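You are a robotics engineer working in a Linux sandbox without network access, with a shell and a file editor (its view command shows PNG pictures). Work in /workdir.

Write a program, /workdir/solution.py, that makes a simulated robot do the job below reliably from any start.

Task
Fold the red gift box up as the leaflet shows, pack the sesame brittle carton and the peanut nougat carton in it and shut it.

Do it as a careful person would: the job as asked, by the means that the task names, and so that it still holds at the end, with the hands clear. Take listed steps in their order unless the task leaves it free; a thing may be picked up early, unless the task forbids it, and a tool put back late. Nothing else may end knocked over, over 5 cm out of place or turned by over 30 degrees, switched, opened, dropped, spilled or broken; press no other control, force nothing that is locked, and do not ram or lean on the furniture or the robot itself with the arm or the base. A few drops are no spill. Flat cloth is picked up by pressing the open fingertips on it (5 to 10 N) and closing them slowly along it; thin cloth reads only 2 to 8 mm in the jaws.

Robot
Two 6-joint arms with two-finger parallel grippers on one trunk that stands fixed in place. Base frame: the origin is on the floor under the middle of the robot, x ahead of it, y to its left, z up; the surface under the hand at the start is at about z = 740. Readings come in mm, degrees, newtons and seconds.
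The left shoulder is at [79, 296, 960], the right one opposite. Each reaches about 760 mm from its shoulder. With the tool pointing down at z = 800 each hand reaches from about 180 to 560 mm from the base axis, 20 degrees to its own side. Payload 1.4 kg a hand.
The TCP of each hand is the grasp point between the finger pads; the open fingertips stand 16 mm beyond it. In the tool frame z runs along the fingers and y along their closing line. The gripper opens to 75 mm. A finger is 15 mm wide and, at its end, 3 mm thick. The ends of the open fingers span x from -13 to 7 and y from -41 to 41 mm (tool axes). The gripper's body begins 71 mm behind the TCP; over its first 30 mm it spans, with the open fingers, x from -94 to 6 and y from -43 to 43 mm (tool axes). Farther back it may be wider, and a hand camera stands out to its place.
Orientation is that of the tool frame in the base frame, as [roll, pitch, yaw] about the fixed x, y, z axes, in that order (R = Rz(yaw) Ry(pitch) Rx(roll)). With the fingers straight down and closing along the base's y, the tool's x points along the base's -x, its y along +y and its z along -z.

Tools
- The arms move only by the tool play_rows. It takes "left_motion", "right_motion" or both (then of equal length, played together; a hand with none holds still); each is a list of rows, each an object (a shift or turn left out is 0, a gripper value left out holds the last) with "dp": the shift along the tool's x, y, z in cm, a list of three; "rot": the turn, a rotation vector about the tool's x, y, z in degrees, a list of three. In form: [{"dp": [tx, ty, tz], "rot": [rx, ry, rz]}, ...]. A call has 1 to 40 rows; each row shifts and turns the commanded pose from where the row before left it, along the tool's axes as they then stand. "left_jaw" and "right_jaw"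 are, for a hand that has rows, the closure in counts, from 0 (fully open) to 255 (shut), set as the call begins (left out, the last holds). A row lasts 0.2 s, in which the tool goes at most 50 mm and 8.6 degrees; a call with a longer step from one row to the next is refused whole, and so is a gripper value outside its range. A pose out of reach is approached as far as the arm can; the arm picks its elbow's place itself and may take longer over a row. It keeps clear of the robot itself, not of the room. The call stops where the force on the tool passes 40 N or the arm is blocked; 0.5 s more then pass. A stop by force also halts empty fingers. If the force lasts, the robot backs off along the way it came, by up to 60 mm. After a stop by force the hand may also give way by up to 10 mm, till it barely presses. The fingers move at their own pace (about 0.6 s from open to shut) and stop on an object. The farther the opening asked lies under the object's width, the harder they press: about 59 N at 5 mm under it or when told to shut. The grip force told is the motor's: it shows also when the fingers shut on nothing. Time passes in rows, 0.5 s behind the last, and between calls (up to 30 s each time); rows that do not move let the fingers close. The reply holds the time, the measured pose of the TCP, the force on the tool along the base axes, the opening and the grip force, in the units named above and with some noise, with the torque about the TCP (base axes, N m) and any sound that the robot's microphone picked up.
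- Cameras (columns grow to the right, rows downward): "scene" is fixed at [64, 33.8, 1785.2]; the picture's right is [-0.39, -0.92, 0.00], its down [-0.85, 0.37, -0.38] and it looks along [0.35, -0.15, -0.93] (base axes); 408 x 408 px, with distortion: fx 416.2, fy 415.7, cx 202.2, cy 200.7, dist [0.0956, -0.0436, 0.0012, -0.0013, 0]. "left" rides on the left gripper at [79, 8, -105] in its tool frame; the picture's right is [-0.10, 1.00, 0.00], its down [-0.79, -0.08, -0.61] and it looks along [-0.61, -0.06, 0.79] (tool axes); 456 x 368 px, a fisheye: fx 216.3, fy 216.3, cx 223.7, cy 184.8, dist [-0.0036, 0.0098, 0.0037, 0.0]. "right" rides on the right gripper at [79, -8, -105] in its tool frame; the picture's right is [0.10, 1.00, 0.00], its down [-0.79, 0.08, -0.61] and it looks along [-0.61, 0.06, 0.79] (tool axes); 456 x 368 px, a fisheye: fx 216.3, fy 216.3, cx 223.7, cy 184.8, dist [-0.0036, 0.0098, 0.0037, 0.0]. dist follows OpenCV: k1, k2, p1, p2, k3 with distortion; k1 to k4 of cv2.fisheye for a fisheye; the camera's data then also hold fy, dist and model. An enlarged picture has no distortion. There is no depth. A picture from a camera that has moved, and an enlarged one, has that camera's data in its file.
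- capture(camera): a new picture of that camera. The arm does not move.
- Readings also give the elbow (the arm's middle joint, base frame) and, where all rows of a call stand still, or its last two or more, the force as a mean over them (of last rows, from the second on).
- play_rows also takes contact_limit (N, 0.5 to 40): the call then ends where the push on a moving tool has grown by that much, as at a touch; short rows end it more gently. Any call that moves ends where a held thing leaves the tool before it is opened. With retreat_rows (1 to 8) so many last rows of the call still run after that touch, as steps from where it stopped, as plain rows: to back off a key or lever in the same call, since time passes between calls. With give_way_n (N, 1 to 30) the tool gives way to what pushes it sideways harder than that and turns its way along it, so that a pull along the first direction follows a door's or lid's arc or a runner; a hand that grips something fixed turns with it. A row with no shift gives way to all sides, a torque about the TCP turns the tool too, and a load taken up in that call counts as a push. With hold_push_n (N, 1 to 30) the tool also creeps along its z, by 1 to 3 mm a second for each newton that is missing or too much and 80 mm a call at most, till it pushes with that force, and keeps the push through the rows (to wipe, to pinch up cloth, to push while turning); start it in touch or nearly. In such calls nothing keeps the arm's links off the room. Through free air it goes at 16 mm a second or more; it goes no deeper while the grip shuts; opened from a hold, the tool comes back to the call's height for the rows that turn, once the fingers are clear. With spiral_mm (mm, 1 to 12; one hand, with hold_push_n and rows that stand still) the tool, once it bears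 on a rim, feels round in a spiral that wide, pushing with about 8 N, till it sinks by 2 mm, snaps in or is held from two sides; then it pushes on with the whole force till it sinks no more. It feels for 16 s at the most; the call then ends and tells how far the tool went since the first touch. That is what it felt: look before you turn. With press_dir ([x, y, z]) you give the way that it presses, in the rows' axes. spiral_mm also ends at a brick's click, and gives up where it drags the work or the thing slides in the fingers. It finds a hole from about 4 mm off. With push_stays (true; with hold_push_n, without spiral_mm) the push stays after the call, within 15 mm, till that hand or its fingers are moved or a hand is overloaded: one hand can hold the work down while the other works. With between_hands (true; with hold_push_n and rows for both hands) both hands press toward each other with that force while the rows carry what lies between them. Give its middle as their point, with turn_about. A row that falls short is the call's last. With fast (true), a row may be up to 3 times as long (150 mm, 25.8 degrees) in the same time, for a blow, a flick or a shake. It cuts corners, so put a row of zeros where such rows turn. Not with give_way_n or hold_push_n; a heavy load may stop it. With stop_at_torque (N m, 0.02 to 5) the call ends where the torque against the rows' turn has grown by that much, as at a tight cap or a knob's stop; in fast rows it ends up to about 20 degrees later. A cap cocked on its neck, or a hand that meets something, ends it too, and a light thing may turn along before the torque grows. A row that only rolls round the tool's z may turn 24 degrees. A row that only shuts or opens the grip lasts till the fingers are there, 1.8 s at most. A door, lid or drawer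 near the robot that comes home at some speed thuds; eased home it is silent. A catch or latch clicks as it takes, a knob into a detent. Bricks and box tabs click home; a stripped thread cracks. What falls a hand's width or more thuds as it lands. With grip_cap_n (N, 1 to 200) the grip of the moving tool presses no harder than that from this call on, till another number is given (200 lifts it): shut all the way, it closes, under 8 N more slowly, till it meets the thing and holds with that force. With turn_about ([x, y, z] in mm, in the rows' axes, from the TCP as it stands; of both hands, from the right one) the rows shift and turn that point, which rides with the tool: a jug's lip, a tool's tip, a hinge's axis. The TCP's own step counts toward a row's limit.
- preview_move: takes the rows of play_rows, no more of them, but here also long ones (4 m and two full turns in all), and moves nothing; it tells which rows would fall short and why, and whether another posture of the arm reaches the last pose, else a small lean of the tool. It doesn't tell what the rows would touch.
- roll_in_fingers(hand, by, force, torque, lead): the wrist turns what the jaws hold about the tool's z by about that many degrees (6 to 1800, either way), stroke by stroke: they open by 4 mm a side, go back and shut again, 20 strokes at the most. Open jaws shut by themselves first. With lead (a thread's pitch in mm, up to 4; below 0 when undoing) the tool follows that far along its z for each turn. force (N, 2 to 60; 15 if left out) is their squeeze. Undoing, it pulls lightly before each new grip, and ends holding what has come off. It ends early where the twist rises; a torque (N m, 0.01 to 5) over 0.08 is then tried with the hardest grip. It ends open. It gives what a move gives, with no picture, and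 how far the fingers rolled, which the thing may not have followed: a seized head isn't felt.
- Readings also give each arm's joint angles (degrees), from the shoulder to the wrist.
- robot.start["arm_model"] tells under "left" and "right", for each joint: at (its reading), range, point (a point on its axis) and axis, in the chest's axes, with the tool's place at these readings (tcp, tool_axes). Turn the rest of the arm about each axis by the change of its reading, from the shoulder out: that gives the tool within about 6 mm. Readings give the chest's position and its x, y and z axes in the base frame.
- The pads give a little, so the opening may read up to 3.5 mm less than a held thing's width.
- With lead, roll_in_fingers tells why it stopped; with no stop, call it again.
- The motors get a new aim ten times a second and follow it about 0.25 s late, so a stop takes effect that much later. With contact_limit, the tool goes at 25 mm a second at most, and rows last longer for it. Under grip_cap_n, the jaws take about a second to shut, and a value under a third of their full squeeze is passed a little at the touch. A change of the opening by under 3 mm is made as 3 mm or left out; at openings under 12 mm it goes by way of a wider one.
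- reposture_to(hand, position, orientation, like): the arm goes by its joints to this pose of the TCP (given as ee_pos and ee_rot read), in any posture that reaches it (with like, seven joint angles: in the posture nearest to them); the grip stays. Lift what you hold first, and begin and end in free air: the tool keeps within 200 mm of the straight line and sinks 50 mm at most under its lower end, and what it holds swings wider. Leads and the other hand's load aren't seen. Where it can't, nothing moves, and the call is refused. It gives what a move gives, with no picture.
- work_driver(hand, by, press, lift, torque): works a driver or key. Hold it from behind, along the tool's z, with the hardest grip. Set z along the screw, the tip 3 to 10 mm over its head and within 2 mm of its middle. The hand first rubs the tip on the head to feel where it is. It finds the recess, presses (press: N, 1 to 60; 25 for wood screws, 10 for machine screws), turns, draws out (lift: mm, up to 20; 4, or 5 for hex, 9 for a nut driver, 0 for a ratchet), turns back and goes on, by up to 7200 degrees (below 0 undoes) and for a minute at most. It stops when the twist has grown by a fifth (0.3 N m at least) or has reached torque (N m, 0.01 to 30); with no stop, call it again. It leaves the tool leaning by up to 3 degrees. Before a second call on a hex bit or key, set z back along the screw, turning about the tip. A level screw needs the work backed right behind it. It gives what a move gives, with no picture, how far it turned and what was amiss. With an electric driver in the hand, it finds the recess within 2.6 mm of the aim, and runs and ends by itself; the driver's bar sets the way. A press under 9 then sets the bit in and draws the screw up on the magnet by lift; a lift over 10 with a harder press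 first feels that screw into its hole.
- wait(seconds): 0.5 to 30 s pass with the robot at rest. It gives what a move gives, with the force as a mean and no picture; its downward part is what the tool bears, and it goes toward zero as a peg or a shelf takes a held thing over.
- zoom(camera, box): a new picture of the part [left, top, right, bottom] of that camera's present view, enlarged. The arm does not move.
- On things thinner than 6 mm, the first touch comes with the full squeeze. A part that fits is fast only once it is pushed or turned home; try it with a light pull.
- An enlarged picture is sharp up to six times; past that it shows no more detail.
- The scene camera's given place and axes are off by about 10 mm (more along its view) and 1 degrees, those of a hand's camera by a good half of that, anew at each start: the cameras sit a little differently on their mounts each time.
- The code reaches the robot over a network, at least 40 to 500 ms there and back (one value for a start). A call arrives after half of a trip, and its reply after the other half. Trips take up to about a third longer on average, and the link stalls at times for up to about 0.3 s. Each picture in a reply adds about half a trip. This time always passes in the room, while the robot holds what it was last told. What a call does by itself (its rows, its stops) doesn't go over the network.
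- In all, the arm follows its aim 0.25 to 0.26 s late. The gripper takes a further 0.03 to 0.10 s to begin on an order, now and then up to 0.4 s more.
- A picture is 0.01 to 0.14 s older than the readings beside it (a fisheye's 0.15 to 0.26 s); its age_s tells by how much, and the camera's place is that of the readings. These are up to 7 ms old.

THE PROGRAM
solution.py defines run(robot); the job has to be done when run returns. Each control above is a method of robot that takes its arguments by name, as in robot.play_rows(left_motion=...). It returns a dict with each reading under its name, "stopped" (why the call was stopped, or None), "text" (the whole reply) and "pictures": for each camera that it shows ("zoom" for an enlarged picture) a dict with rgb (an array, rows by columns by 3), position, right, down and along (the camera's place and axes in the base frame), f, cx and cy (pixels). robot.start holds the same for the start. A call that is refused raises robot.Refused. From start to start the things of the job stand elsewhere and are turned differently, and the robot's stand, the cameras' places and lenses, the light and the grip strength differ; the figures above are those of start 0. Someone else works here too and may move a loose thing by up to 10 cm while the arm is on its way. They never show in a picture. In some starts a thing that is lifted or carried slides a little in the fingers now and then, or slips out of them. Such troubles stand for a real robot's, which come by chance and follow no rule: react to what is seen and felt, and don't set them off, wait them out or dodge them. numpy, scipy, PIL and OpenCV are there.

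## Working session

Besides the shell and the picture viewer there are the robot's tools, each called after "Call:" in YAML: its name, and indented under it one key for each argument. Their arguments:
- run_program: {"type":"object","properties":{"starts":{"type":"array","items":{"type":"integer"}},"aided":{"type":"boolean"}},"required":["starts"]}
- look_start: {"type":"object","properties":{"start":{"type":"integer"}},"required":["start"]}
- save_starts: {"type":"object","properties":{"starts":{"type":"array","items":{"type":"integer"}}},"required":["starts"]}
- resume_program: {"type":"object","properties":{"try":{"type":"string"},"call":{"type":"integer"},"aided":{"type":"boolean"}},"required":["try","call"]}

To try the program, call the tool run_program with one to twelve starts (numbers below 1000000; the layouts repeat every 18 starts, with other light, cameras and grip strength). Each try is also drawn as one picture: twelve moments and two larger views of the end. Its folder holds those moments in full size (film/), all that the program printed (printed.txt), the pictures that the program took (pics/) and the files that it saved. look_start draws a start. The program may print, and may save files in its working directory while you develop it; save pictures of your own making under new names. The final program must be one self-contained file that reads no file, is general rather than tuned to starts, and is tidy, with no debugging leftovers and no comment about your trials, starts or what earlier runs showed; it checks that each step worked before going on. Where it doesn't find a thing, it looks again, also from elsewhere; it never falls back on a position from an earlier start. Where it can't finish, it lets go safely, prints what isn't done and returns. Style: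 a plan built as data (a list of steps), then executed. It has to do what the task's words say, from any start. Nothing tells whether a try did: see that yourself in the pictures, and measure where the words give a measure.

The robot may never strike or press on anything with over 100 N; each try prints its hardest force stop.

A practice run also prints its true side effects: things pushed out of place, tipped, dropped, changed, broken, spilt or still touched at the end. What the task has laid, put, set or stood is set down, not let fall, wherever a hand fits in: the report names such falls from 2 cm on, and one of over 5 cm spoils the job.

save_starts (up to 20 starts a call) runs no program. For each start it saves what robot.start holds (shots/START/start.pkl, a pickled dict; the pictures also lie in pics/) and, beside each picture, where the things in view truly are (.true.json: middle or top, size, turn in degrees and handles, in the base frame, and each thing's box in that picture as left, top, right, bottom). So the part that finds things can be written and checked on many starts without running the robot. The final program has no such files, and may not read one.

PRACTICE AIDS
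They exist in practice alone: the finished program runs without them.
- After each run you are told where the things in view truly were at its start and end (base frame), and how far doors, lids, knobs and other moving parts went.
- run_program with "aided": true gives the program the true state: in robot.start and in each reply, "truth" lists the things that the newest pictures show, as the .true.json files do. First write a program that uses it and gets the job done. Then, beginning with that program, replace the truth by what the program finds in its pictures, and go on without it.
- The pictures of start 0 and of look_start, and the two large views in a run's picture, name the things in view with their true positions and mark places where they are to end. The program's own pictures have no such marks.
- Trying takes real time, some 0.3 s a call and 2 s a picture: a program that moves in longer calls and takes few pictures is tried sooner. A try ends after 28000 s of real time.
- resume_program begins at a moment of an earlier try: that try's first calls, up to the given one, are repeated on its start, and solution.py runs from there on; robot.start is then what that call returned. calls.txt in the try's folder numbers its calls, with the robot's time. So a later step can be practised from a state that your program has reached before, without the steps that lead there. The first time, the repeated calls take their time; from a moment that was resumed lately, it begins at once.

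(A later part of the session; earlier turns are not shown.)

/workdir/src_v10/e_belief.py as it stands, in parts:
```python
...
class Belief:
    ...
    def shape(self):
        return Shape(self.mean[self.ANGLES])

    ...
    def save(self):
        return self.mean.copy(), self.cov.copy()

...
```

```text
truly, at the end (base frame, mm): red gift box middle [338.0, -4.0, 741.0], turned -90.0 degrees; red gift box right wall top middle [338.0, -80.0, 799.0], turned to 87.6 degrees (shut 90.0, open 0.0); red gift box left wall top middle [338.0, 73.0, 799.0], turned to 88.0 degrees (shut 90.0, open 0.0); red gift box right lid wing middle [337.0, -74.0, 775.0], turned to 89.0 degrees (shut 90.0, open 0.0); red gift box right outer wall middle [338.0, -82.0, 770.0], turned to 89.5 degrees (shut 90.0, open 0.0); red gift box left outer wall middle [338.0, 75.0, 770.0], turned to 89.5 degrees (shut 90.0, open 0.0); red gift box right inner wall middle [338.0, -77.0, 771.0], turned to 91.7 degrees (shut 90.0, open 0.0); red gift box left inner wall middle [338.0, 70.0, 771.0], turned to 91.3 degrees (shut 90.0, open 0.0); red gift box right back ear middle [367.0, -80.0, 768.0], turned to 89.5 degrees (shut 90.0, open 0.0); red gift box lid middle [338.0, -4.0, 797.0], turned to 90.9 degrees (shut 90.0, open 0.0); red gift box front wall middle [284.0, -4.0, 770.0], turned to 89.1 degrees (shut 90.0, open 0.0); red gift box back wall middle [391.0, -4.0, 770.0], turned to 91.3 degrees (shut 90.0, open 0.0); ticket rest middle [385.0, -440.0, 749.0], turned -90.0 degrees; green lead middle [372.0, 440.0, 742.0]; green round plug middle [492.0, 418.0, 746.0], turned -90.0 degrees; green flat plug middle [491.0, 462.0, 745.0], turned -90.0 degrees
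truly, parts that move: red gift box left front ear turns from 90 (shut) to 0 (open) degrees: -0 at the start, -9.1 to 161.6 on the way, 89.5 at the end; red gift box front wall turns from 90 (shut) to 0 (open) degrees: 0 at the start, 0 to 145.5 on the way, 89.1 at the end; red gift box left inner wall turns from 90 (shut) to 0 (open) degrees: 0 at the start, -0.2 to 110.8 on the way, 91.3 at the end; red gift box left wall top turns from 90 (shut) to 0 (open) degrees: 0 at the start, -0.6 to 103.7 on the way, 88 at the end; red gift box left outer wall turns from 90 (shut) to 0 (open) degrees: -0 at the start, -0.6 to 90.5 on the way, 89.5 at the end; red gift box right inner wall turns from 90 (shut) to 0 (open) degrees: 0 at the start, 0 to 109.2 on the way, 91.7 at the end; red gift box right wall top turns from 90 (shut) to 0 (open) degrees: 0 at the start, -0.2 to 102.5 on the way, 87.6 at the end; red gift box right outer wall turns from 90 (shut) to 0 (open) degrees: -0 at the start, -2.9 to 90.5 on the way, 89.5 at the end
The box is folded, packed and shut.

start 7004: the program ran to its end; ended at 1188 s after 557 calls; force stops 0; side effects: none; picture: runs/098_start7004/film.png
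truly, at the start (base frame, mm): red gift box middle [433.0, -195.0, 741.0], turned -114.0 degrees; sesame brittle carton middle [371.0, 37.0, 749.0], turned -6.0 degrees; red gift box inside top [436.0, -197.0, 742.0], turned -114.0 degrees; peanut nougat carton middle [554.0, 164.0, 749.0], turned 149.0 degrees; purple lead middle [422.0, 400.0, 742.0]; red gift box right front ear middle [319.0, -253.0, 741.0], turned to -0.0 degrees (shut 90.0, open 0.0); green lead middle [422.0, 290.0, 742.0]; red gift box front wall middle [358.0, -162.0, 741.0], turned to 0.0 degrees (shut 90.0, open 0.0); red gift box right outer wall middle [389.0, -294.0, 741.0], turned to -0.0 degrees (shut 90.0, open 0.0); red gift box right wall top middle [376.0, -322.0, 741.0], turned to 0.0 degrees (shut 90.0, open 0.0); red gift box right inner wall middle [364.0, -351.0, 741.0], turned to 0.0 degrees (shut 90.0, open 0.0); red gift box right back ear middle [466.0, -319.0, 741.0], turned to 0.0 degrees (shut 90.0, open 0.0); purple flat plug middle [541.0, 422.0, 745.0], turned -90.0 degrees; purple round plug middle [542.0, 378.0, 746.0], turned -90.0 degrees; red gift box left front ear middle [399.0, -72.0, 741.0], turned to -0.0 degrees (shut 90.0, open 0.0); red gift box back wall middle [508.0, -229.0, 741.0], turned to -0.0 degrees (shut 90.0, open 0.0)
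truly, at the end (base frame, mm): sesame brittle carton middle [373.0, -11.0, 751.0], turned 90.0 degrees; red gift box right wall top middle [342.0, -82.0, 799.0], turned to 88.0 degrees (shut 90.0, open 0.0); red gift box left wall top middle [343.0, 70.0, 799.0], turned to 88.3 degrees (shut 90.0, open 0.0); red gift box left front ear middle [312.0, 70.0, 769.0], turned to 89.5 degrees (shut 90.0, open 0.0); red gift box right outer wall middle [342.0, -84.0, 770.0], turned to 89.5 degrees (shut 90.0, open 0.0); red gift box left outer wall middle [343.0, 73.0, 770.0], turned to 89.5 degrees (shut 90.0, open 0.0); red gift box right inner wall middle [342.0, -79.0, 771.0], turned to 91.3 degrees (shut 90.0, open 0.0); red gift box left inner wall middle [343.0, 68.0, 771.0], turned to 91.0 degrees (shut 90.0, open 0.0); red gift box lid middle [342.0, -6.0, 797.0], turned to 90.9 degrees (shut 90.0, open 0.0); red gift box front wall middle [288.0, -6.0, 770.0], turned to 89.1 degrees (shut 90.0, open 0.0); green lead middle [422.0, 290.0, 742.0]; green round plug middle [542.0, 268.0, 746.0], turned -90.0 degrees; purple lead middle [422.0, 400.0, 742.0]; green flat plug middle [541.0, 312.0, 745.0], turned -90.0 degrees; purple round plug middle [542.0, 378.0, 746.0], turned -90.0 degrees; purple flat plug middle [541.0, 422.0, 745.0], turned -90.0 degrees
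truly, parts that move: red gift box right front ear turns from 90 (shut) to 0 (open) degrees: -0 at the start, -6.3 to 160.7 on the way, 89.5 at the end; red gift box front wall turns from 90 (shut) to 0 (open) degrees: 0 at the start, 0 to 143.3 on the way, 89.1 at the end; red gift box right outer wall turns from 90 (shut) to 0 (open) degrees: -0 at the start, -2.9 to 90.5 on the way, 89.5 at the end; red gift box right wall top turns from 90 (shut) to 0 (open) degrees: 0 at the start, -0.2 to 103.4 on the way, 88 at the end; red gift box right inner wall turns from 90 (shut) to 0 (open) degrees: 0 at the start, 0 to 106.6 on the way, 91.3 at the end; red gift box right back ear turns from 90 (shut) to 0 (open) degrees: 0 at the start, -51.6 to 165.3 on the way, 89.5 at the end; red gift box left front ear turns from 90 (shut) to 0 (open) degrees: -0 at the start, -6.3 to 162.7 on the way, 89.5 at the end; red gift box back wall turns from 90 (shut) to 0 (open) degrees: -0 at the start, -0.3 to 92.1 on the way, 91.3 at the end
The box is folded, packed and shut.

start 7005: the program ran to its end; ended at 1155 s after 662 calls; force stops 0; side effects: none; picture: runs/098_start7005/film.png
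truly, at the start (base frame, mm): red gift box middle [336.0, -95.0, 741.0], turned -116.0 degrees; sesame brittle carton middle [476.0, 72.0, 750.0], turned -6.0 degrees; red gift box inside top [339.0, -97.0, 742.0], turned -116.0 degrees; peanut nougat carton middle [455.0, 179.0, 749.0], turned 102.0 degrees; purple flat plug middle [391.0, 522.0, 745.0], turned -90.0 degrees; purple round plug middle [392.0, 478.0, 746.0], turned -90.0 degrees; purple lead middle [272.0, 500.0, 742.0]; red gift box right outer wall middle [289.0, -192.0, 741.0], turned to -0.0 degrees (shut 90.0, open 0.0); red gift box front wall middle [262.0, -59.0, 741.0], turned to -0.0 degrees (shut 90.0, open 0.0); red gift box back wall middle [410.0, -132.0, 741.0], turned to 0.0 degrees (shut 90.0, open 0.0); red gift box right front ear middle [219.0, -149.0, 741.0], turned to -0.0 degrees (shut 90.0, open 0.0); red gift box right wall top middle [275.0, -220.0, 741.0], turned to -0.0 degrees (shut 90.0, open 0.0); green flat plug middle [391.0, 412.0, 745.0], turned -90.0 degrees; red gift box right back ear middle [365.0, -220.0, 741.0], turned to 0.0 degrees (shut 90.0, open 0.0); green lead middle [272.0, 390.0, 742.0]; red gift box left outer wall middle [383.0, 1.0, 741.0], turned to 0.0 degrees (shut 90.0, open 0.0)
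truly, at the end (base frame, mm): red gift box middle [362.0, -5.0, 741.0], turned -88.0 degrees; red gift box inside top [366.0, -5.0, 742.0], turned -88.0 degrees; red gift box right wall top middle [365.0, -81.0, 799.0], turned to 87.7 degrees (shut 90.0, open 0.0); red gift box left wall top middle [359.0, 72.0, 799.0], turned to 87.7 degrees (shut 90.0, open 0.0); red gift box right outer wall middle [365.0, -83.0, 770.0], turned to 89.5 degrees (shut 90.0, open 0.0); red gift box right inner wall middle [365.0, -78.0, 771.0], turned to 91.6 degrees (shut 90.0, open 0.0); red gift box left front ear middle [328.0, 70.0, 769.0], turned to 89.5 degrees (shut 90.0, open 0.0); red gift box left outer wall middle [359.0, 74.0, 770.0], turned to 89.5 degrees (shut 90.0, open 0.0); red gift box left inner wall middle [359.0, 69.0, 771.0], turned to 91.5 degrees (shut 90.0, open 0.0); red gift box left back ear middle [388.0, 73.0, 768.0], turned to 89.5 degrees (shut 90.0, open 0.0); red gift box lid middle [362.0, -5.0, 797.0], turned to 90.9 degrees (shut 90.0, open 0.0); red gift box front wall middle [308.0, -7.0, 770.0], turned to 89.1 degrees (shut 90.0, open 0.0); green round plug middle [392.0, 368.0, 746.0], turned -90.0 degrees; green lead middle [272.0, 390.0, 742.0]; green flat plug middle [391.0, 412.0, 745.0], turned -90.0 degrees; price ticket middle [286.0, -490.0, 768.0], turned -90.0 degrees
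truly, parts that move: red gift box right outer wall turns from 90 (shut) to 0 (open) degrees: -0 at the start, -2.5 to 90.5 on the way, 89.5 at the end; red gift box front wall turns from 90 (shut) to 0 (open) degrees: -0 at the start, -0 to 145 on the way, 89.1 at the end; red gift box back wall turns from 90 (shut) to 0 (open) degrees: 0 at the start, -0.6 to 96.1 on the way, 91.1 at the end; red gift box right front ear turns from 90 (shut) to 0 (open) degrees: -0 at the start, -8.1 to 160.6 on the way, 89.5 at the end; red gift box right wall top turns from 90 (shut) to 0 (open) degrees: -0 at the start, -0.3 to 103.7 on the way, 87.7 at the end; red gift box right back ear turns from 90 (shut) to 0 (open) degrees: 0 at the start, -34.1 to 163.4 on the way, 89.5 at the end; red gift box left outer wall turns from 90 (shut) to 0 (open) degrees: 0 at the start, -0.3 to 90.5 on the way, 89.5 at the end; red gift box right inner wall turns from 90 (shut) to 0 (open) degrees: -0 at the start, -0 to 106.2 on the way, 91.6 at the end
The box is folded, packed and shut.

start 7006: the program ran to its end; ended at 1089 s after 569 calls; force stops 0; side effects: none; picture: runs/098_start7006/film.png
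truly, at the start (base frame, mm): red gift box middle [332.0, -115.0, 741.0], turned -51.0 degrees; sesame brittle carton middle [277.0, 189.0, 749.0], turned 70.0 degrees; red gift box inside top [335.0, -113.0, 742.0], turned -51.0 degrees; peanut nougat carton middle [383.0, 208.0, 749.0], turned 114.0 degrees; red gift box left lid wing middle [403.0, 60.0, 741.0], turned to 0.0 degrees (shut 90.0, open 0.0); red gift box front wall middle [269.0, -167.0, 741.0], turned to 0.0 degrees (shut 90.0, open 0.0); red gift box back wall middle [397.0, -63.0, 741.0], turned to -0.0 degrees (shut 90.0, open 0.0); red gift box left outer wall middle [265.0, -32.0, 741.0], turned to -0.0 degrees (shut 90.0, open 0.0); red gift box left back ear middle [333.0, 13.0, 741.0], turned to 0.0 degrees (shut 90.0, open 0.0); red gift box left front ear middle [207.0, -89.0, 741.0], turned to -0.0 degrees (shut 90.0, open 0.0); green round plug middle [392.0, 318.0, 746.0], turned -90.0 degrees; red gift box right outer wall middle [400.0, -199.0, 741.0], turned to -0.0 degrees (shut 90.0, open 0.0); red gift box left wall top middle [245.0, -7.0, 741.0], turned to 0.0 degrees (shut 90.0, open 0.0); red gift box right front ear middle [332.0, -243.0, 741.0], turned to -0.0 degrees (shut 90.0, open 0.0); red gift box right back ear middle [458.0, -141.0, 741.0], turned to 0.0 degrees (shut 90.0, open 0.0); red gift box right wall top middle [420.0, -223.0, 741.0], turned to 0.0 degrees (shut 90.0, open 0.0)
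truly, at the end (base frame, mm): red gift box middle [349.0, -8.0, 741.0], turned -89.0 degrees; red gift box right wall top middle [350.0, -84.0, 799.0], turned to 87.9 degrees (shut 90.0, open 0.0); red gift box left wall top middle [348.0, 68.0, 799.0], turned to 87.6 degrees (shut 90.0, open 0.0); red gift box right lid wing middle [349.0, -78.0, 775.0], turned to 89.0 degrees (shut 90.0, open 0.0); red gift box right outer wall middle [350.0, -86.0, 770.0], turned to 89.5 degrees (shut 90.0, open 0.0); red gift box left outer wall middle [348.0, 71.0, 770.0], turned to 89.5 degrees (shut 90.0, open 0.0); red gift box right inner wall middle [350.0, -81.0, 771.0], turned to 91.3 degrees (shut 90.0, open 0.0); red gift box left inner wall middle [348.0, 66.0, 771.0], turned to 91.7 degrees (shut 90.0, open 0.0); red gift box right back ear middle [379.0, -84.0, 768.0], turned to 89.5 degrees (shut 90.0, open 0.0); red gift box lid middle [348.0, -8.0, 797.0], turned to 90.9 degrees (shut 90.0, open 0.0); red gift box front wall middle [295.0, -9.0, 770.0], turned to 89.1 degrees (shut 90.0, open 0.0); red gift box back wall middle [401.0, -7.0, 770.0], turned to 91.3 degrees (shut 90.0, open 0.0); green round plug middle [392.0, 318.0, 746.0], turned -90.0 degrees; green lead middle [272.0, 340.0, 742.0]; green flat plug middle [391.0, 362.0, 745.0], turned -90.0 degrees; purple lead middle [272.0, 450.0, 742.0]
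truly, parts that move: red gift box left lid wing turns from 90 (shut) to 0 (open) degrees: 0 at the start, -0.1 to 107.4 on the way, 89 at the end; red gift box front wall turns from 90 (shut) to 0 (open) degrees: 0 at the start, 0 to 145 on the way, 89.1 at the end; red gift box back wall turns from 90 (shut) to 0 (open) degrees: -0 at the start, -0.1 to 92.1 on the way, 91.3 at the end; red gift box left outer wall turns from 90 (shut) to 0 (open) degrees: -0 at the start, -2.9 to 90.5 on the way, 89.5 at the end; red gift box left back ear turns from 90 (shut) to 0 (open) degrees: 0 at the start, -55.3 to 160.6 on the way, 89.5 at the end; red gift box left front ear turns from 90 (shut) to 0 (open) degrees: -0 at the start, -8 to 161.5 on the way, 89.5 at the end; red gift box right outer wall turns from 90 (shut) to 0 (open) degrees: -0 at the start, -2.4 to 90.5 on the way, 89.5 at the end; red gift box left wall top turns from 90 (shut) to 0 (open) degrees: 0 at the start, -0.5 to 103.3 on the way, 87.6 at the end
The box is folded, packed and shut.

start 7008: the program ran to its end; ended at 1202 s after 609 calls; force stops 0; side effects: none; picture: runs/098_start7008/film.png
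truly, at the start (base frame, mm): red gift box middle [289.0, -189.0, 741.0], turned -97.0 degrees; sesame brittle carton middle [291.0, 102.0, 749.0], turned 45.0 degrees; red gift box inside top [293.0, -190.0, 742.0], turned -97.0 degrees; peanut nougat carton middle [467.0, 106.0, 749.0], turned 11.0 degrees; red gift box right outer wall middle [276.0, -296.0, 741.0], turned to -0.0 degrees (shut 90.0, open 0.0); red gift box right back ear middle [357.0, -298.0, 741.0], turned to 0.0 degrees (shut 90.0, open 0.0); red gift box back wall middle [371.0, -199.0, 741.0], turned to -0.0 degrees (shut 90.0, open 0.0); red gift box right wall top middle [272.0, -327.0, 741.0], turned to 0.0 degrees (shut 90.0, open 0.0); red gift box right front ear middle [196.0, -277.0, 741.0], turned to -0.0 degrees (shut 90.0, open 0.0); red gift box right inner wall middle [268.0, -357.0, 741.0], turned to 0.0 degrees (shut 90.0, open 0.0); red gift box front wall middle [208.0, -179.0, 741.0], turned to 0.0 degrees (shut 90.0, open 0.0); red gift box right lid wing middle [442.0, -301.0, 741.0], turned to 0.0 degrees (shut 90.0, open 0.0); red gift box lid middle [452.0, -210.0, 741.0], turned to -0.0 degrees (shut 90.0, open 0.0); purple lead middle [322.0, 400.0, 742.0]; red gift box left back ear middle [382.0, -101.0, 741.0], turned to 0.0 degrees (shut 90.0, open 0.0); red gift box left outer wall middle [303.0, -82.0, 741.0], turned to -0.0 degrees (shut 90.0, open 0.0)
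truly, at the end (base frame, mm): sesame brittle carton middle [376.0, -6.0, 751.0], turned 89.0 degrees; red gift box inside top [349.0, -3.0, 742.0], turned -91.0 degrees; red gift box right wall top middle [344.0, -80.0, 799.0], turned to 87.7 degrees (shut 90.0, open 0.0); red gift box left wall top middle [346.0, 73.0, 799.0], turned to 87.9 degrees (shut 90.0, open 0.0); red gift box right lid wing middle [343.0, -74.0, 777.0], turned to 88.9 degrees (shut 90.0, open 0.0); red gift box right outer wall middle [344.0, -82.0, 770.0], turned to 89.5 degrees (shut 90.0, open 0.0); red gift box left lid wing middle [345.0, 67.0, 777.0], turned to 88.9 degrees (shut 90.0, open 0.0); red gift box left outer wall middle [346.0, 75.0, 770.0], turned to 89.5 degrees (shut 90.0, open 0.0); red gift box left inner wall middle [346.0, 70.0, 771.0], turned to 91.4 degrees (shut 90.0, open 0.0); red gift box lid middle [345.0, -3.0, 798.0], turned to 89.5 degrees (shut 90.0, open 0.0); red gift box front wall middle [291.0, -3.0, 770.0], turned to 89.1 degrees (shut 90.0, open 0.0); green lead middle [322.0, 290.0, 742.0]; green round plug middle [442.0, 268.0, 746.0], turned -90.0 degrees; green flat plug middle [441.0, 312.0, 745.0], turned -90.0 degrees; purple lead middle [322.0, 400.0, 742.0]; purple round plug middle [442.0, 378.0, 746.0], turned -90.0 degrees
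truly, parts that move: red gift box right outer wall turns from 90 (shut) to 0 (open) degrees: -0 at the start, -2.3 to 90.5 on the way, 89.5 at the end; red gift box right back ear turns from 90 (shut) to 0 (open) degrees: 0 at the start, -47.6 to 166 on the way, 89.5 at the end; red gift box back wall turns from 90 (shut) to 0 (open) degrees: -0 at the start, -0.2 to 91.4 on the way, 91.3 at the end; red gift box right wall top turns from 90 (shut) to 0 (open) degrees: 0 at the start, -0.3 to 103.7 on the way, 87.7 at the end; red gift box right front ear turns from 90 (shut) to 0 (open) degrees: -0 at the start, -8.5 to 160.8 on the way, 89.5 at the end; red gift box right inner wall turns from 90 (shut) to 0 (open) degrees: 0 at the start, 0 to 102.2 on the way, 91.6 at the end; red gift box front wall turns from 90 (shut) to 0 (open) degrees: 0 at the start, 0 to 145.2 on the way, 89.1 at the end; red gift box right lid wing turns from 90 (shut) to 0 (open) degrees: 0 at the start, 0 to 108 on the way, 88.9 at the end
The box is folded, packed and shut.

start 7012: the program ran to its end; ended at 1177 s after 545 calls; force stops 0; side effects: none; picture: runs/098_start7012/film.png
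truly, at the start (base frame, mm): red gift box middle [435.0, -26.0, 741.0], turned 158.0 degrees; sesame brittle carton middle [254.0, 164.0, 749.0], turned -81.0 degrees; red gift box inside top [433.0, -30.0, 742.0], turned 158.0 degrees; peanut nougat carton middle [499.0, 225.0, 749.0], turned 158.0 degrees; price ticket middle [336.0, -490.0, 768.0], turned -90.0 degrees; ticket rest middle [335.0, -490.0, 749.0], turned -90.0 degrees; catch cup middle [285.0, -599.0, 757.0], turned -82.0 degrees; wheel housing middle [415.0, -590.0, 783.0], turned -96.0 degrees; green lead middle [322.0, 390.0, 742.0]; red gift box right front ear middle [374.0, 87.0, 741.0], turned to -0.0 degrees (shut 90.0, open 0.0); green round plug middle [442.0, 368.0, 746.0], turned -90.0 degrees; red gift box tuck flap middle [343.0, -250.0, 741.0], turned to -0.0 degrees (shut 90.0, open 0.0); red gift box right inner wall middle [278.0, 39.0, 741.0], turned to 0.0 degrees (shut 90.0, open 0.0); red gift box right wall top middle [307.0, 27.0, 741.0], turned to 0.0 degrees (shut 90.0, open 0.0); green flat plug middle [441.0, 412.0, 745.0], turned -90.0 degrees; red gift box right outer wall middle [336.0, 15.0, 741.0], turned to -0.0 degrees (shut 90.0, open 0.0)
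truly, at the end (base frame, mm): red gift box middle [340.0, -8.0, 741.0], turned -90.0 degrees; red gift box right wall top middle [341.0, -85.0, 799.0], turned to 87.6 degrees (shut 90.0, open 0.0); red gift box left wall top middle [340.0, 68.0, 799.0], turned to 87.4 degrees (shut 90.0, open 0.0); red gift box right outer wall middle [341.0, -87.0, 770.0], turned to 89.5 degrees (shut 90.0, open 0.0); red gift box left lid wing middle [340.0, 62.0, 776.0], turned to 89.0 degrees (shut 90.0, open 0.0); red gift box left outer wall middle [340.0, 70.0, 770.0], turned to 89.5 degrees (shut 90.0, open 0.0); red gift box right inner wall middle [340.0, -82.0, 771.0], turned to 91.7 degrees (shut 90.0, open 0.0); red gift box left inner wall middle [340.0, 65.0, 771.0], turned to 91.8 degrees (shut 90.0, open 0.0); red gift box left back ear middle [370.0, 68.0, 768.0], turned to 89.5 degrees (shut 90.0, open 0.0); red gift box lid middle [340.0, -8.0, 797.0], turned to 90.5 degrees (shut 90.0, open 0.0); red gift box front wall middle [286.0, -8.0, 770.0], turned to 89.1 degrees (shut 90.0, open 0.0); red gift box back wall middle [393.0, -8.0, 770.0], turned to 91.3 degrees (shut 90.0, open 0.0); green lead middle [322.0, 390.0, 742.0]; green round plug middle [442.0, 368.0, 746.0], turned -90.0 degrees; green flat plug middle [441.0, 412.0, 745.0], turned -90.0 degrees; ticket rest middle [335.0, -490.0, 749.0], turned -90.0 degrees
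truly, parts that move: red gift box right front ear turns from 90 (shut) to 0 (open) degrees: -0 at the start, -9.1 to 161.1 on the way, 89.5 at the end; red gift box tuck flap turns from 90 (shut) to 0 (open) degrees: -0 at the start, -0 to 136.6 on the way, 89.1 at the end; red gift box right inner wall turns from 90 (shut) to 0 (open) degrees: 0 at the start, 0 to 105.5 on the way, 91.7 at the end; red gift box right wall top turns from 90 (shut) to 0 (open) degrees: 0 at the start, -0.2 to 103 on the way, 87.6 at the end; red gift box right outer wall turns from 90 (shut) to 0 (open) degrees: -0 at the start, -2.4 to 90.5 on the way, 89.5 at the end; red gift box right lid wing turns from 90 (shut) to 0 (open) degrees: 0 at the start, 0 to 108.1 on the way, 89 at the end; red gift box lid turns from 90 (shut) to 0 (open) degrees: -0 at the start, -59.7 to 90.5 on the way, 90.5 at the end; red gift box back wall turns from 90 (shut) to 0 (open) degrees: -0 at the start, -0.2 to 92 on the way, 91.3 at the end
The box is folded, packed and shut.

start 7017: the program ran to its end; ended at 1291 s after 610 calls; force stops 0; side effects: none; picture: runs/098_start7017/film.png
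truly, at the start (base frame, mm): red gift box middle [343.0, -192.0, 741.0], turned -88.0 degrees; sesame brittle carton middle [295.0, 74.0, 749.0], turned -57.0 degrees; red gift box inside top [347.0, -192.0, 742.0], turned -88.0 degrees; peanut nougat carton middle [427.0, 17.0, 749.0], turned 129.0 degrees; purple lead middle [322.0, 350.0, 742.0]; purple flat plug middle [441.0, 372.0, 745.0], turned -90.0 degrees; purple round plug middle [442.0, 328.0, 746.0], turned -90.0 degrees; red gift box right front ear middle [266.0, -295.0, 741.0], turned to -0.0 degrees (shut 90.0, open 0.0); green lead middle [322.0, 240.0, 742.0]; red gift box right outer wall middle [347.0, -300.0, 741.0], turned to -0.0 degrees (shut 90.0, open 0.0); red gift box front wall middle [261.0, -195.0, 741.0], turned to 0.0 degrees (shut 90.0, open 0.0); red gift box right wall top middle [348.0, -331.0, 741.0], turned to 0.0 degrees (shut 90.0, open 0.0); red gift box right inner wall middle [350.0, -362.0, 741.0], turned to 0.0 degrees (shut 90.0, open 0.0); green flat plug middle [441.0, 262.0, 745.0], turned -90.0 degrees; red gift box right back ear middle [428.0, -288.0, 741.0], turned to 0.0 degrees (shut 90.0, open 0.0); red gift box back wall middle [426.0, -189.0, 741.0], turned to -0.0 degrees (shut 90.0, open 0.0)
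truly, at the end (base frame, mm): sesame brittle carton middle [387.0, -3.0, 751.0], turned -91.0 degrees; red gift box inside top [360.0, -3.0, 742.0], turned -91.0 degrees; peanut nougat carton middle [334.0, -3.0, 751.0], turned 89.0 degrees; red gift box right wall top middle [354.0, -80.0, 799.0], turned to 87.8 degrees (shut 90.0, open 0.0); red gift box left wall top middle [357.0, 73.0, 799.0], turned to 87.9 degrees (shut 90.0, open 0.0); red gift box right outer wall middle [354.0, -82.0, 770.0], turned to 89.5 degrees (shut 90.0, open 0.0); red gift box left outer wall middle [357.0, 75.0, 770.0], turned to 89.5 degrees (shut 90.0, open 0.0); red gift box right inner wall middle [354.0, -77.0, 771.0], turned to 91.5 degrees (shut 90.0, open 0.0); red gift box left inner wall middle [357.0, 70.0, 771.0], turned to 91.4 degrees (shut 90.0, open 0.0); green lead middle [322.0, 240.0, 742.0]; red gift box lid middle [355.0, -3.0, 797.0], turned to 90.9 degrees (shut 90.0, open 0.0); red gift box front wall middle [302.0, -2.0, 770.0], turned to 89.1 degrees (shut 90.0, open 0.0); green round plug middle [442.0, 218.0, 746.0], turned -90.0 degrees; green flat plug middle [441.0, 262.0, 745.0], turned -90.0 degrees; purple lead middle [322.0, 350.0, 742.0]; purple round plug middle [442.0, 328.0, 746.0], turned -90.0 degrees
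truly, parts that move: red gift box right front ear turns from 90 (shut) to 0 (open) degrees: -0 at the start, -7.1 to 160.5 on the way, 89.5 at the end; red gift box right outer wall turns from 90 (shut) to 0 (open) degrees: -0 at the start, -3.2 to 90.5 on the way, 89.5 at the end; red gift box front wall turns from 90 (shut) to 0 (open) degrees: 0 at the start, 0 to 144.5 on the way, 89.1 at the end; red gift box right wall top turns from 90 (shut) to 0 (open) degrees: 0 at the start, -0.4 to 103.3 on the way, 87.8 at the end; red gift box right inner wall turns from 90 (shut) to 0 (open) degrees: 0 at the start, -0.1 to 109.4 on the way, 91.5 at the end; red gift box right back ear turns from 90 (shut) to 0 (open) degrees: 0 at the start, -55.1 to 169.1 on the way, 89.5 at the end; red gift box back wall turns from 90 (shut) to 0 (open) degrees: -0 at the start, -0.4 to 92.5 on the way, 91.3 at the end; red gift box left front ear turns from 90 (shut) to 0 (open) degrees: -0 at the start, -7.1 to 160.5 on the way, 89.5 at the end
The box is folded, packed and shut.
```

```bash
cd /workdir; ls runs/098_start7010 runs/098_start7010/film; ls runs/098_start7010/pics | wc -l; ls runs/098_start7010/pics | tail -5; for d in runs/098_*; do echo $d; cat $d/printed.txt; done; cmp solution.py final_v2.py && echo same
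```

```text
runs/098_start7010:
calls.txt
film
film.png
pics
printed.txt
solution.py

runs/098_start7010/film:
00_0s.png
01_38s.png
02_79s.png
03_119s.png
04_169s.png
05_241s.png
06_339s.png
07_504s.png
08_695s.png
09_811s.png
10_953s.png
11_1081s.png
292
631_right.png
652_left.json
652_left.png
653_right.json
653_right.png
runs/098_start7002
The box is folded, packed and shut.
runs/098_start7004
The box is folded, packed and shut.
runs/098_start7005
The box is folded, packed and shut.
runs/098_start7006
The box is folded, packed and shut.
runs/098_start7008
The box is folded, packed and shut.
runs/098_start7010
learn how the arms stand: Setback('the right hand cannot reach [469.  96. 850. 234. -11. -14.]')
The box is folded, packed and shut.
runs/098_start7011
The box is folded, packed and shut.
runs/098_start7012
The box is folded, packed and shut.
runs/098_start7013
The box is folded, packed and shut.
runs/098_start7015
The box is folded, packed and shut.
runs/098_start7016
The box is folded, packed and shut.
runs/098_start7017
The box is folded, packed and shut.
same
```

View /workdir/runs/098_start7013/film.png

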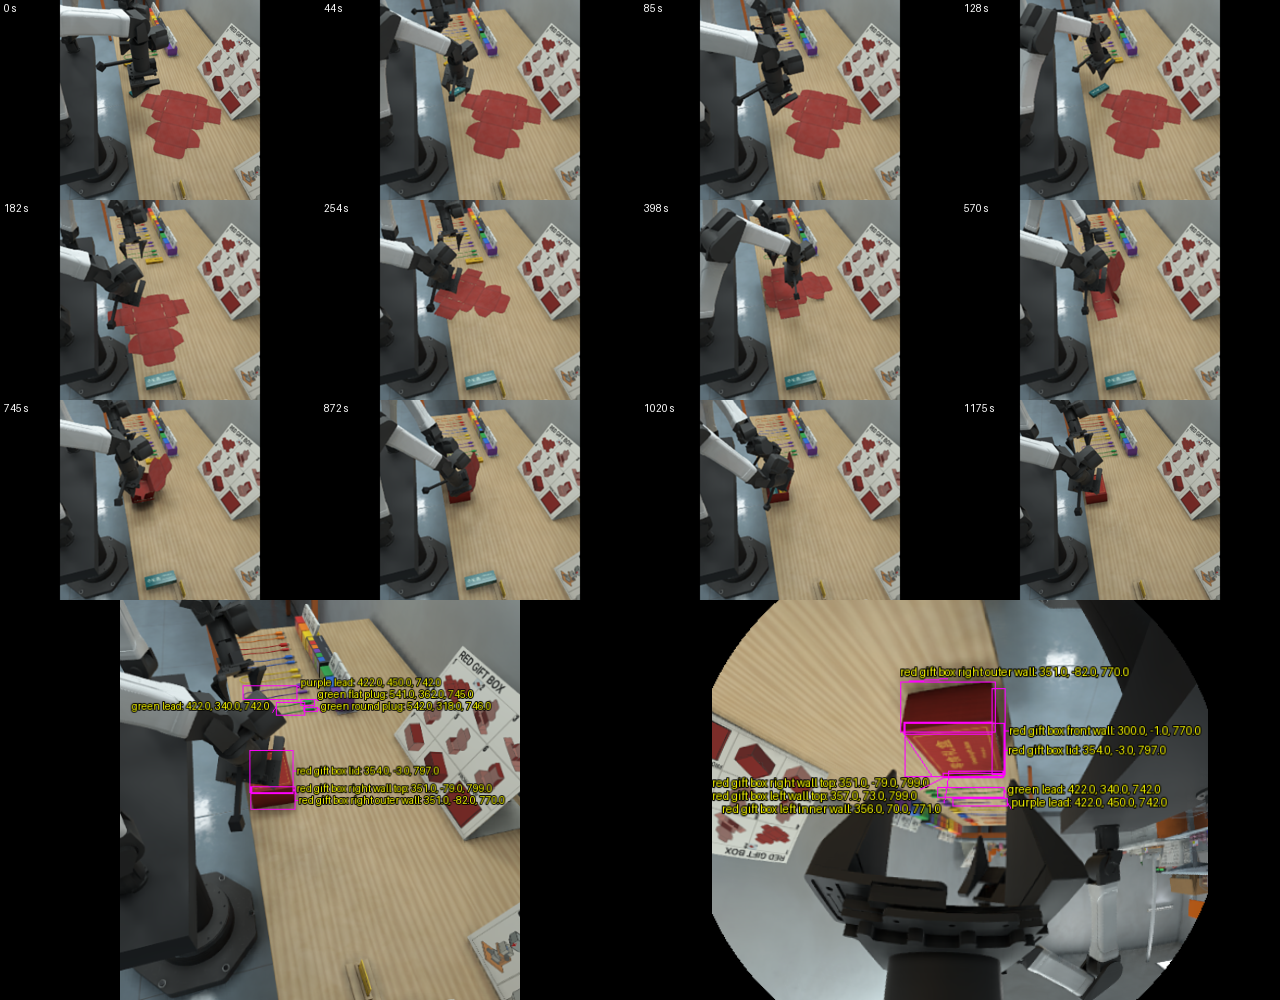

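```bash
cd /workdir; cat > /tmp/mont.py <<'E'
import glob,re,numpy as np,cv2,os
from PIL import Image
tiles=[]
for d in sorted(glob.glob('runs/098_*')):
    fs=sorted(glob.glob(d+'/pics/*_left.png')+glob.glob(d+'/pics/*_right.png'),key=lambda f:int(os.path.basename(f).split('_')[0]))
    best=None
    n=len(fs)
    for f in fs[int(n*0.72):]:
        im=np.array(Image.open(f).convert('RGB')).astype(float)+1
        if im.shape[:2]!=(368,456): continue
        r,g,b=im.transpose(2,0,1)
        red=((r>1.8*g)&(r>1.8*b)&(r>40)).astype('u1')
        red=cv2.morphologyEx(red,cv2.MORPH_OPEN,np.ones((3,3)))
        if red.sum()<500: continue
        c,l,s,_=cv2.connectedComponentsWithStats(cv2.dilate(red,np.ones((7,7))))
        k=1+np.argmax(s[1:,4]);pts=np.argwhere(l==k)[:,::-1]
        hull=np.zeros_like(red);cv2.fillPoly(hull,[cv2.convexHull(pts.astype('i4'))],1)
        teal=((g>1.4*r)&(b>1.3*r)&(g>40)&(hull>0)).sum()
        yel=((r>1.9*b)&(g>1.7*b)&(g>0.65*r)&(g>50)&(hull>0)).sum()
        sc=min(teal,yel)
        if best is None or sc>best[0]: best=(sc,f)
    last=[f for f in fs if f.endswith('_right.png')][-1]
    row=[]
    for f in (best[1],last):
        im=np.array(Image.open(f).convert('RGB'))
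        im=cv2.resize(im,(304,245),interpolation=cv2.INTER_AREA)
        cv2.putText(im,d[-4:]+' '+os.path.basename(f)[:-4],(4,14),0,0.45,(255,255,0),1)
        row.append(im)
    tiles.append(np.hstack(row))
Image.fromarray(np.vstack([np.hstack(tiles[i:i+2]) for i in range(0,12,2)])).save('/tmp/check098.png')
E
python3 /tmp/mont.py
```

```text
(no output)
```

View /tmp/check098.png

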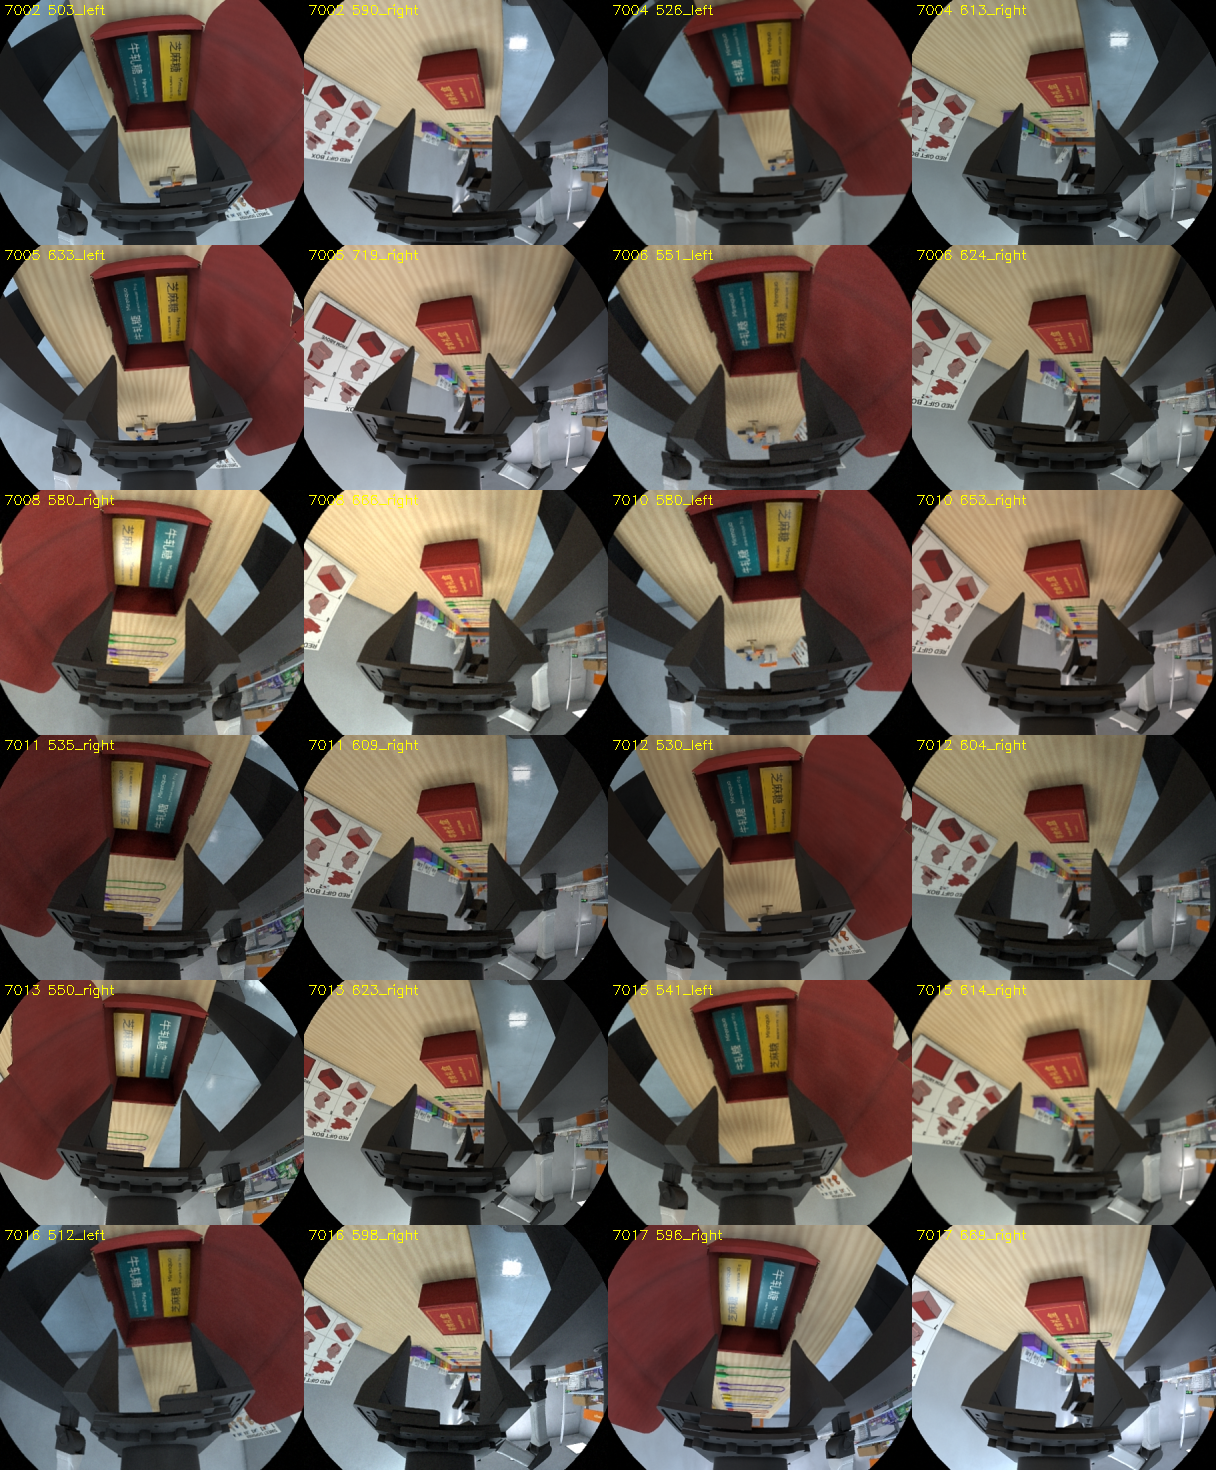

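```bash
cd /workdir; cmp solution.py runs/098_start7017/solution.py && echo "file = the one tried"; grep -nE "open\(|pickle|truth'|\"truth\"|imwrite|\.save|import |print\(|TODO|debug" solution.py; echo ---; grep -nE "#" solution.py | cut -c1-190; echo ---; grep -niE "trial|earlier run|start [0-9]|layout|practice" solution.py; python3 -m pyflakes solution.py 2>&1 | head
```

```text
file = the one tried
6:from collections import Counter, namedtuple
7:from functools import cached_property, partial
8:from itertools import combinations, product
10:import cv2
11:import numpy as np
12:from scipy.spatial.transform import Rotation
690:            print(f'the {hand} hand was not set afresh ({refusal})')
1256:        before, expected = belief.pose, belief.save()
1259:            first = belief.save()
1350:            print('while letting go:', setback)
2052:            print(f'{step.name}: {trouble!r}')
2062:            print('Not done:', '; '.join(step.name for step in plan[number:]))
2064:    print('The box is folded, packed and shut.')
---
63:# ---------------------------------------------------------------- the blank
193:# ---------------------------------------------------------------- pictures
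347:# ---------------------------------------------------------------- the arms
349:TIP = np.array([1.0, 0.0, 16.0])                            # end of the shut fingers, in the tool frame
350:STIFFNESS = np.radians([80, 80, 80, 10, 10, 10]) * 1000     # N mm for each degree that a joint trails
351:STICTION = np.array([0.28, 0.85, 0.45, 0.52, 0.57, 0.42])   # degrees by which a moving joint trails
353:SAG = np.array([0.0, 0.054, 0.138, 0.2, 0.6, 0.0]) / 1000   # degrees unseen by the motor, for each N mm
356:HOUSING = np.array([(85, 0, -121, 22), *product([-44], [0], (-110, -150, -190), [20]),     # balls: x, y, z and radius
358:TRUNK_FRONT, TRUNK_HEIGHTS = 157, (790, 858)                # the part of the robot that stands out toward the table
359:# What a start changes: joint offsets, shift and tilt of the arm's base, shift and tilt of the camera.
451:# ---------------------------------------------------------------- what the pictures have shown so far
597:# ---------------------------------------------------------------- moving and looking
599:FINGER_END = np.array([6.0, 2.0, 15.5])      # as the hand's camera sees it; y counts from the finger's inner face
657:        self.clicks = 0             # how many have been heard
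658:        self.working = HANDS        # the hands that were moved last
659:        self.unsure_fingers = {(hand, side): [] for hand in HANDS for side in (-1, 1)}      # where each has shown
821:# ---------------------------------------------------------------- finding things
992:# ---------------------------------------------------------------- where the hands go
993:# All in the box frame and written for the right hand; the left hand takes the mirror image.
1070:EAR_WAYS = {   # the ear's angle, the hand's heading and lean, and the angle to which the ear's wall gives
1155:# ---------------------------------------------------------------- looking, carrying and shifting
1157:HELD = TIP - [0, 0, 2]      # the point of the tool that is in the middle of a carton
1158:LEANS = (14, 26, 2, 36, -10, -22)       # with which a carton may be taken; only those above 0 fit into the box
1160:MIDDLE = vec(350, 0, -90)   # a frame between the hands
1178:        self.cartons = {}           # name: pose and size, of those that have been found
1179:        self.packed = {}            # name: place across the box, of those that have been seen to lie in it
1180:        self.carried = None         # the hand that holds a carton and its waypoints since it took it
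1181:        self.unfinished = Counter()     # how often a hand, with a lean, has not got a carton up
1182:        self.shots = []             # those of the last look
1183:        self.loose = []             # creases that the step under way may have left at any angle
1184:        self.moved = 0.0            # how far the box was from where the last look expected it
1201:    # ------------------------------------------------------------ looking
1324:    # ------------------------------------------------------------ letting go
1352:    # ------------------------------------------------------------ the cartons
1501:    # ------------------------------------------------------------ the box's place
1627:# ---------------------------------------------------------------- folding and packing
1640:        self.clicks_before = {}     # side: how many clicks had been heard when its inner wall was first taken up
1981:# ---------------------------------------------------------------- the plan
1984:# Where the box is to stand, at least inset from the table's front edge; its shape there, where the fingers come low,
1985:# and where the body of a leaning hand hangs over the table.
2051:        except Exception as trouble:        # whatever it was, the hands let go before anything else is tried
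---
834:                for trial in (at + step, at - step):
835:                    value = score(trial)
837:                        best, at = value, trial
899:        trials = [vec(state[:i], angle, state[i + 1:]) for angle in range(*FOLD_RANGES[i - 3], 8)]
900:        state = max([state] + trials, key=score)
903:            trials = np.tile(state, (100, 1))
904:            trials[:, np.add(pair, 3)] = list(product(*(np.linspace(*FOLD_RANGES[i], 10) for i in pair)))
905:            state = max((climb(score, trial, steps * (spread > 15), 2) for trial in [state] + sorted(trials, key=score)[-3:]),
python3.13: No module named pyflakes
```

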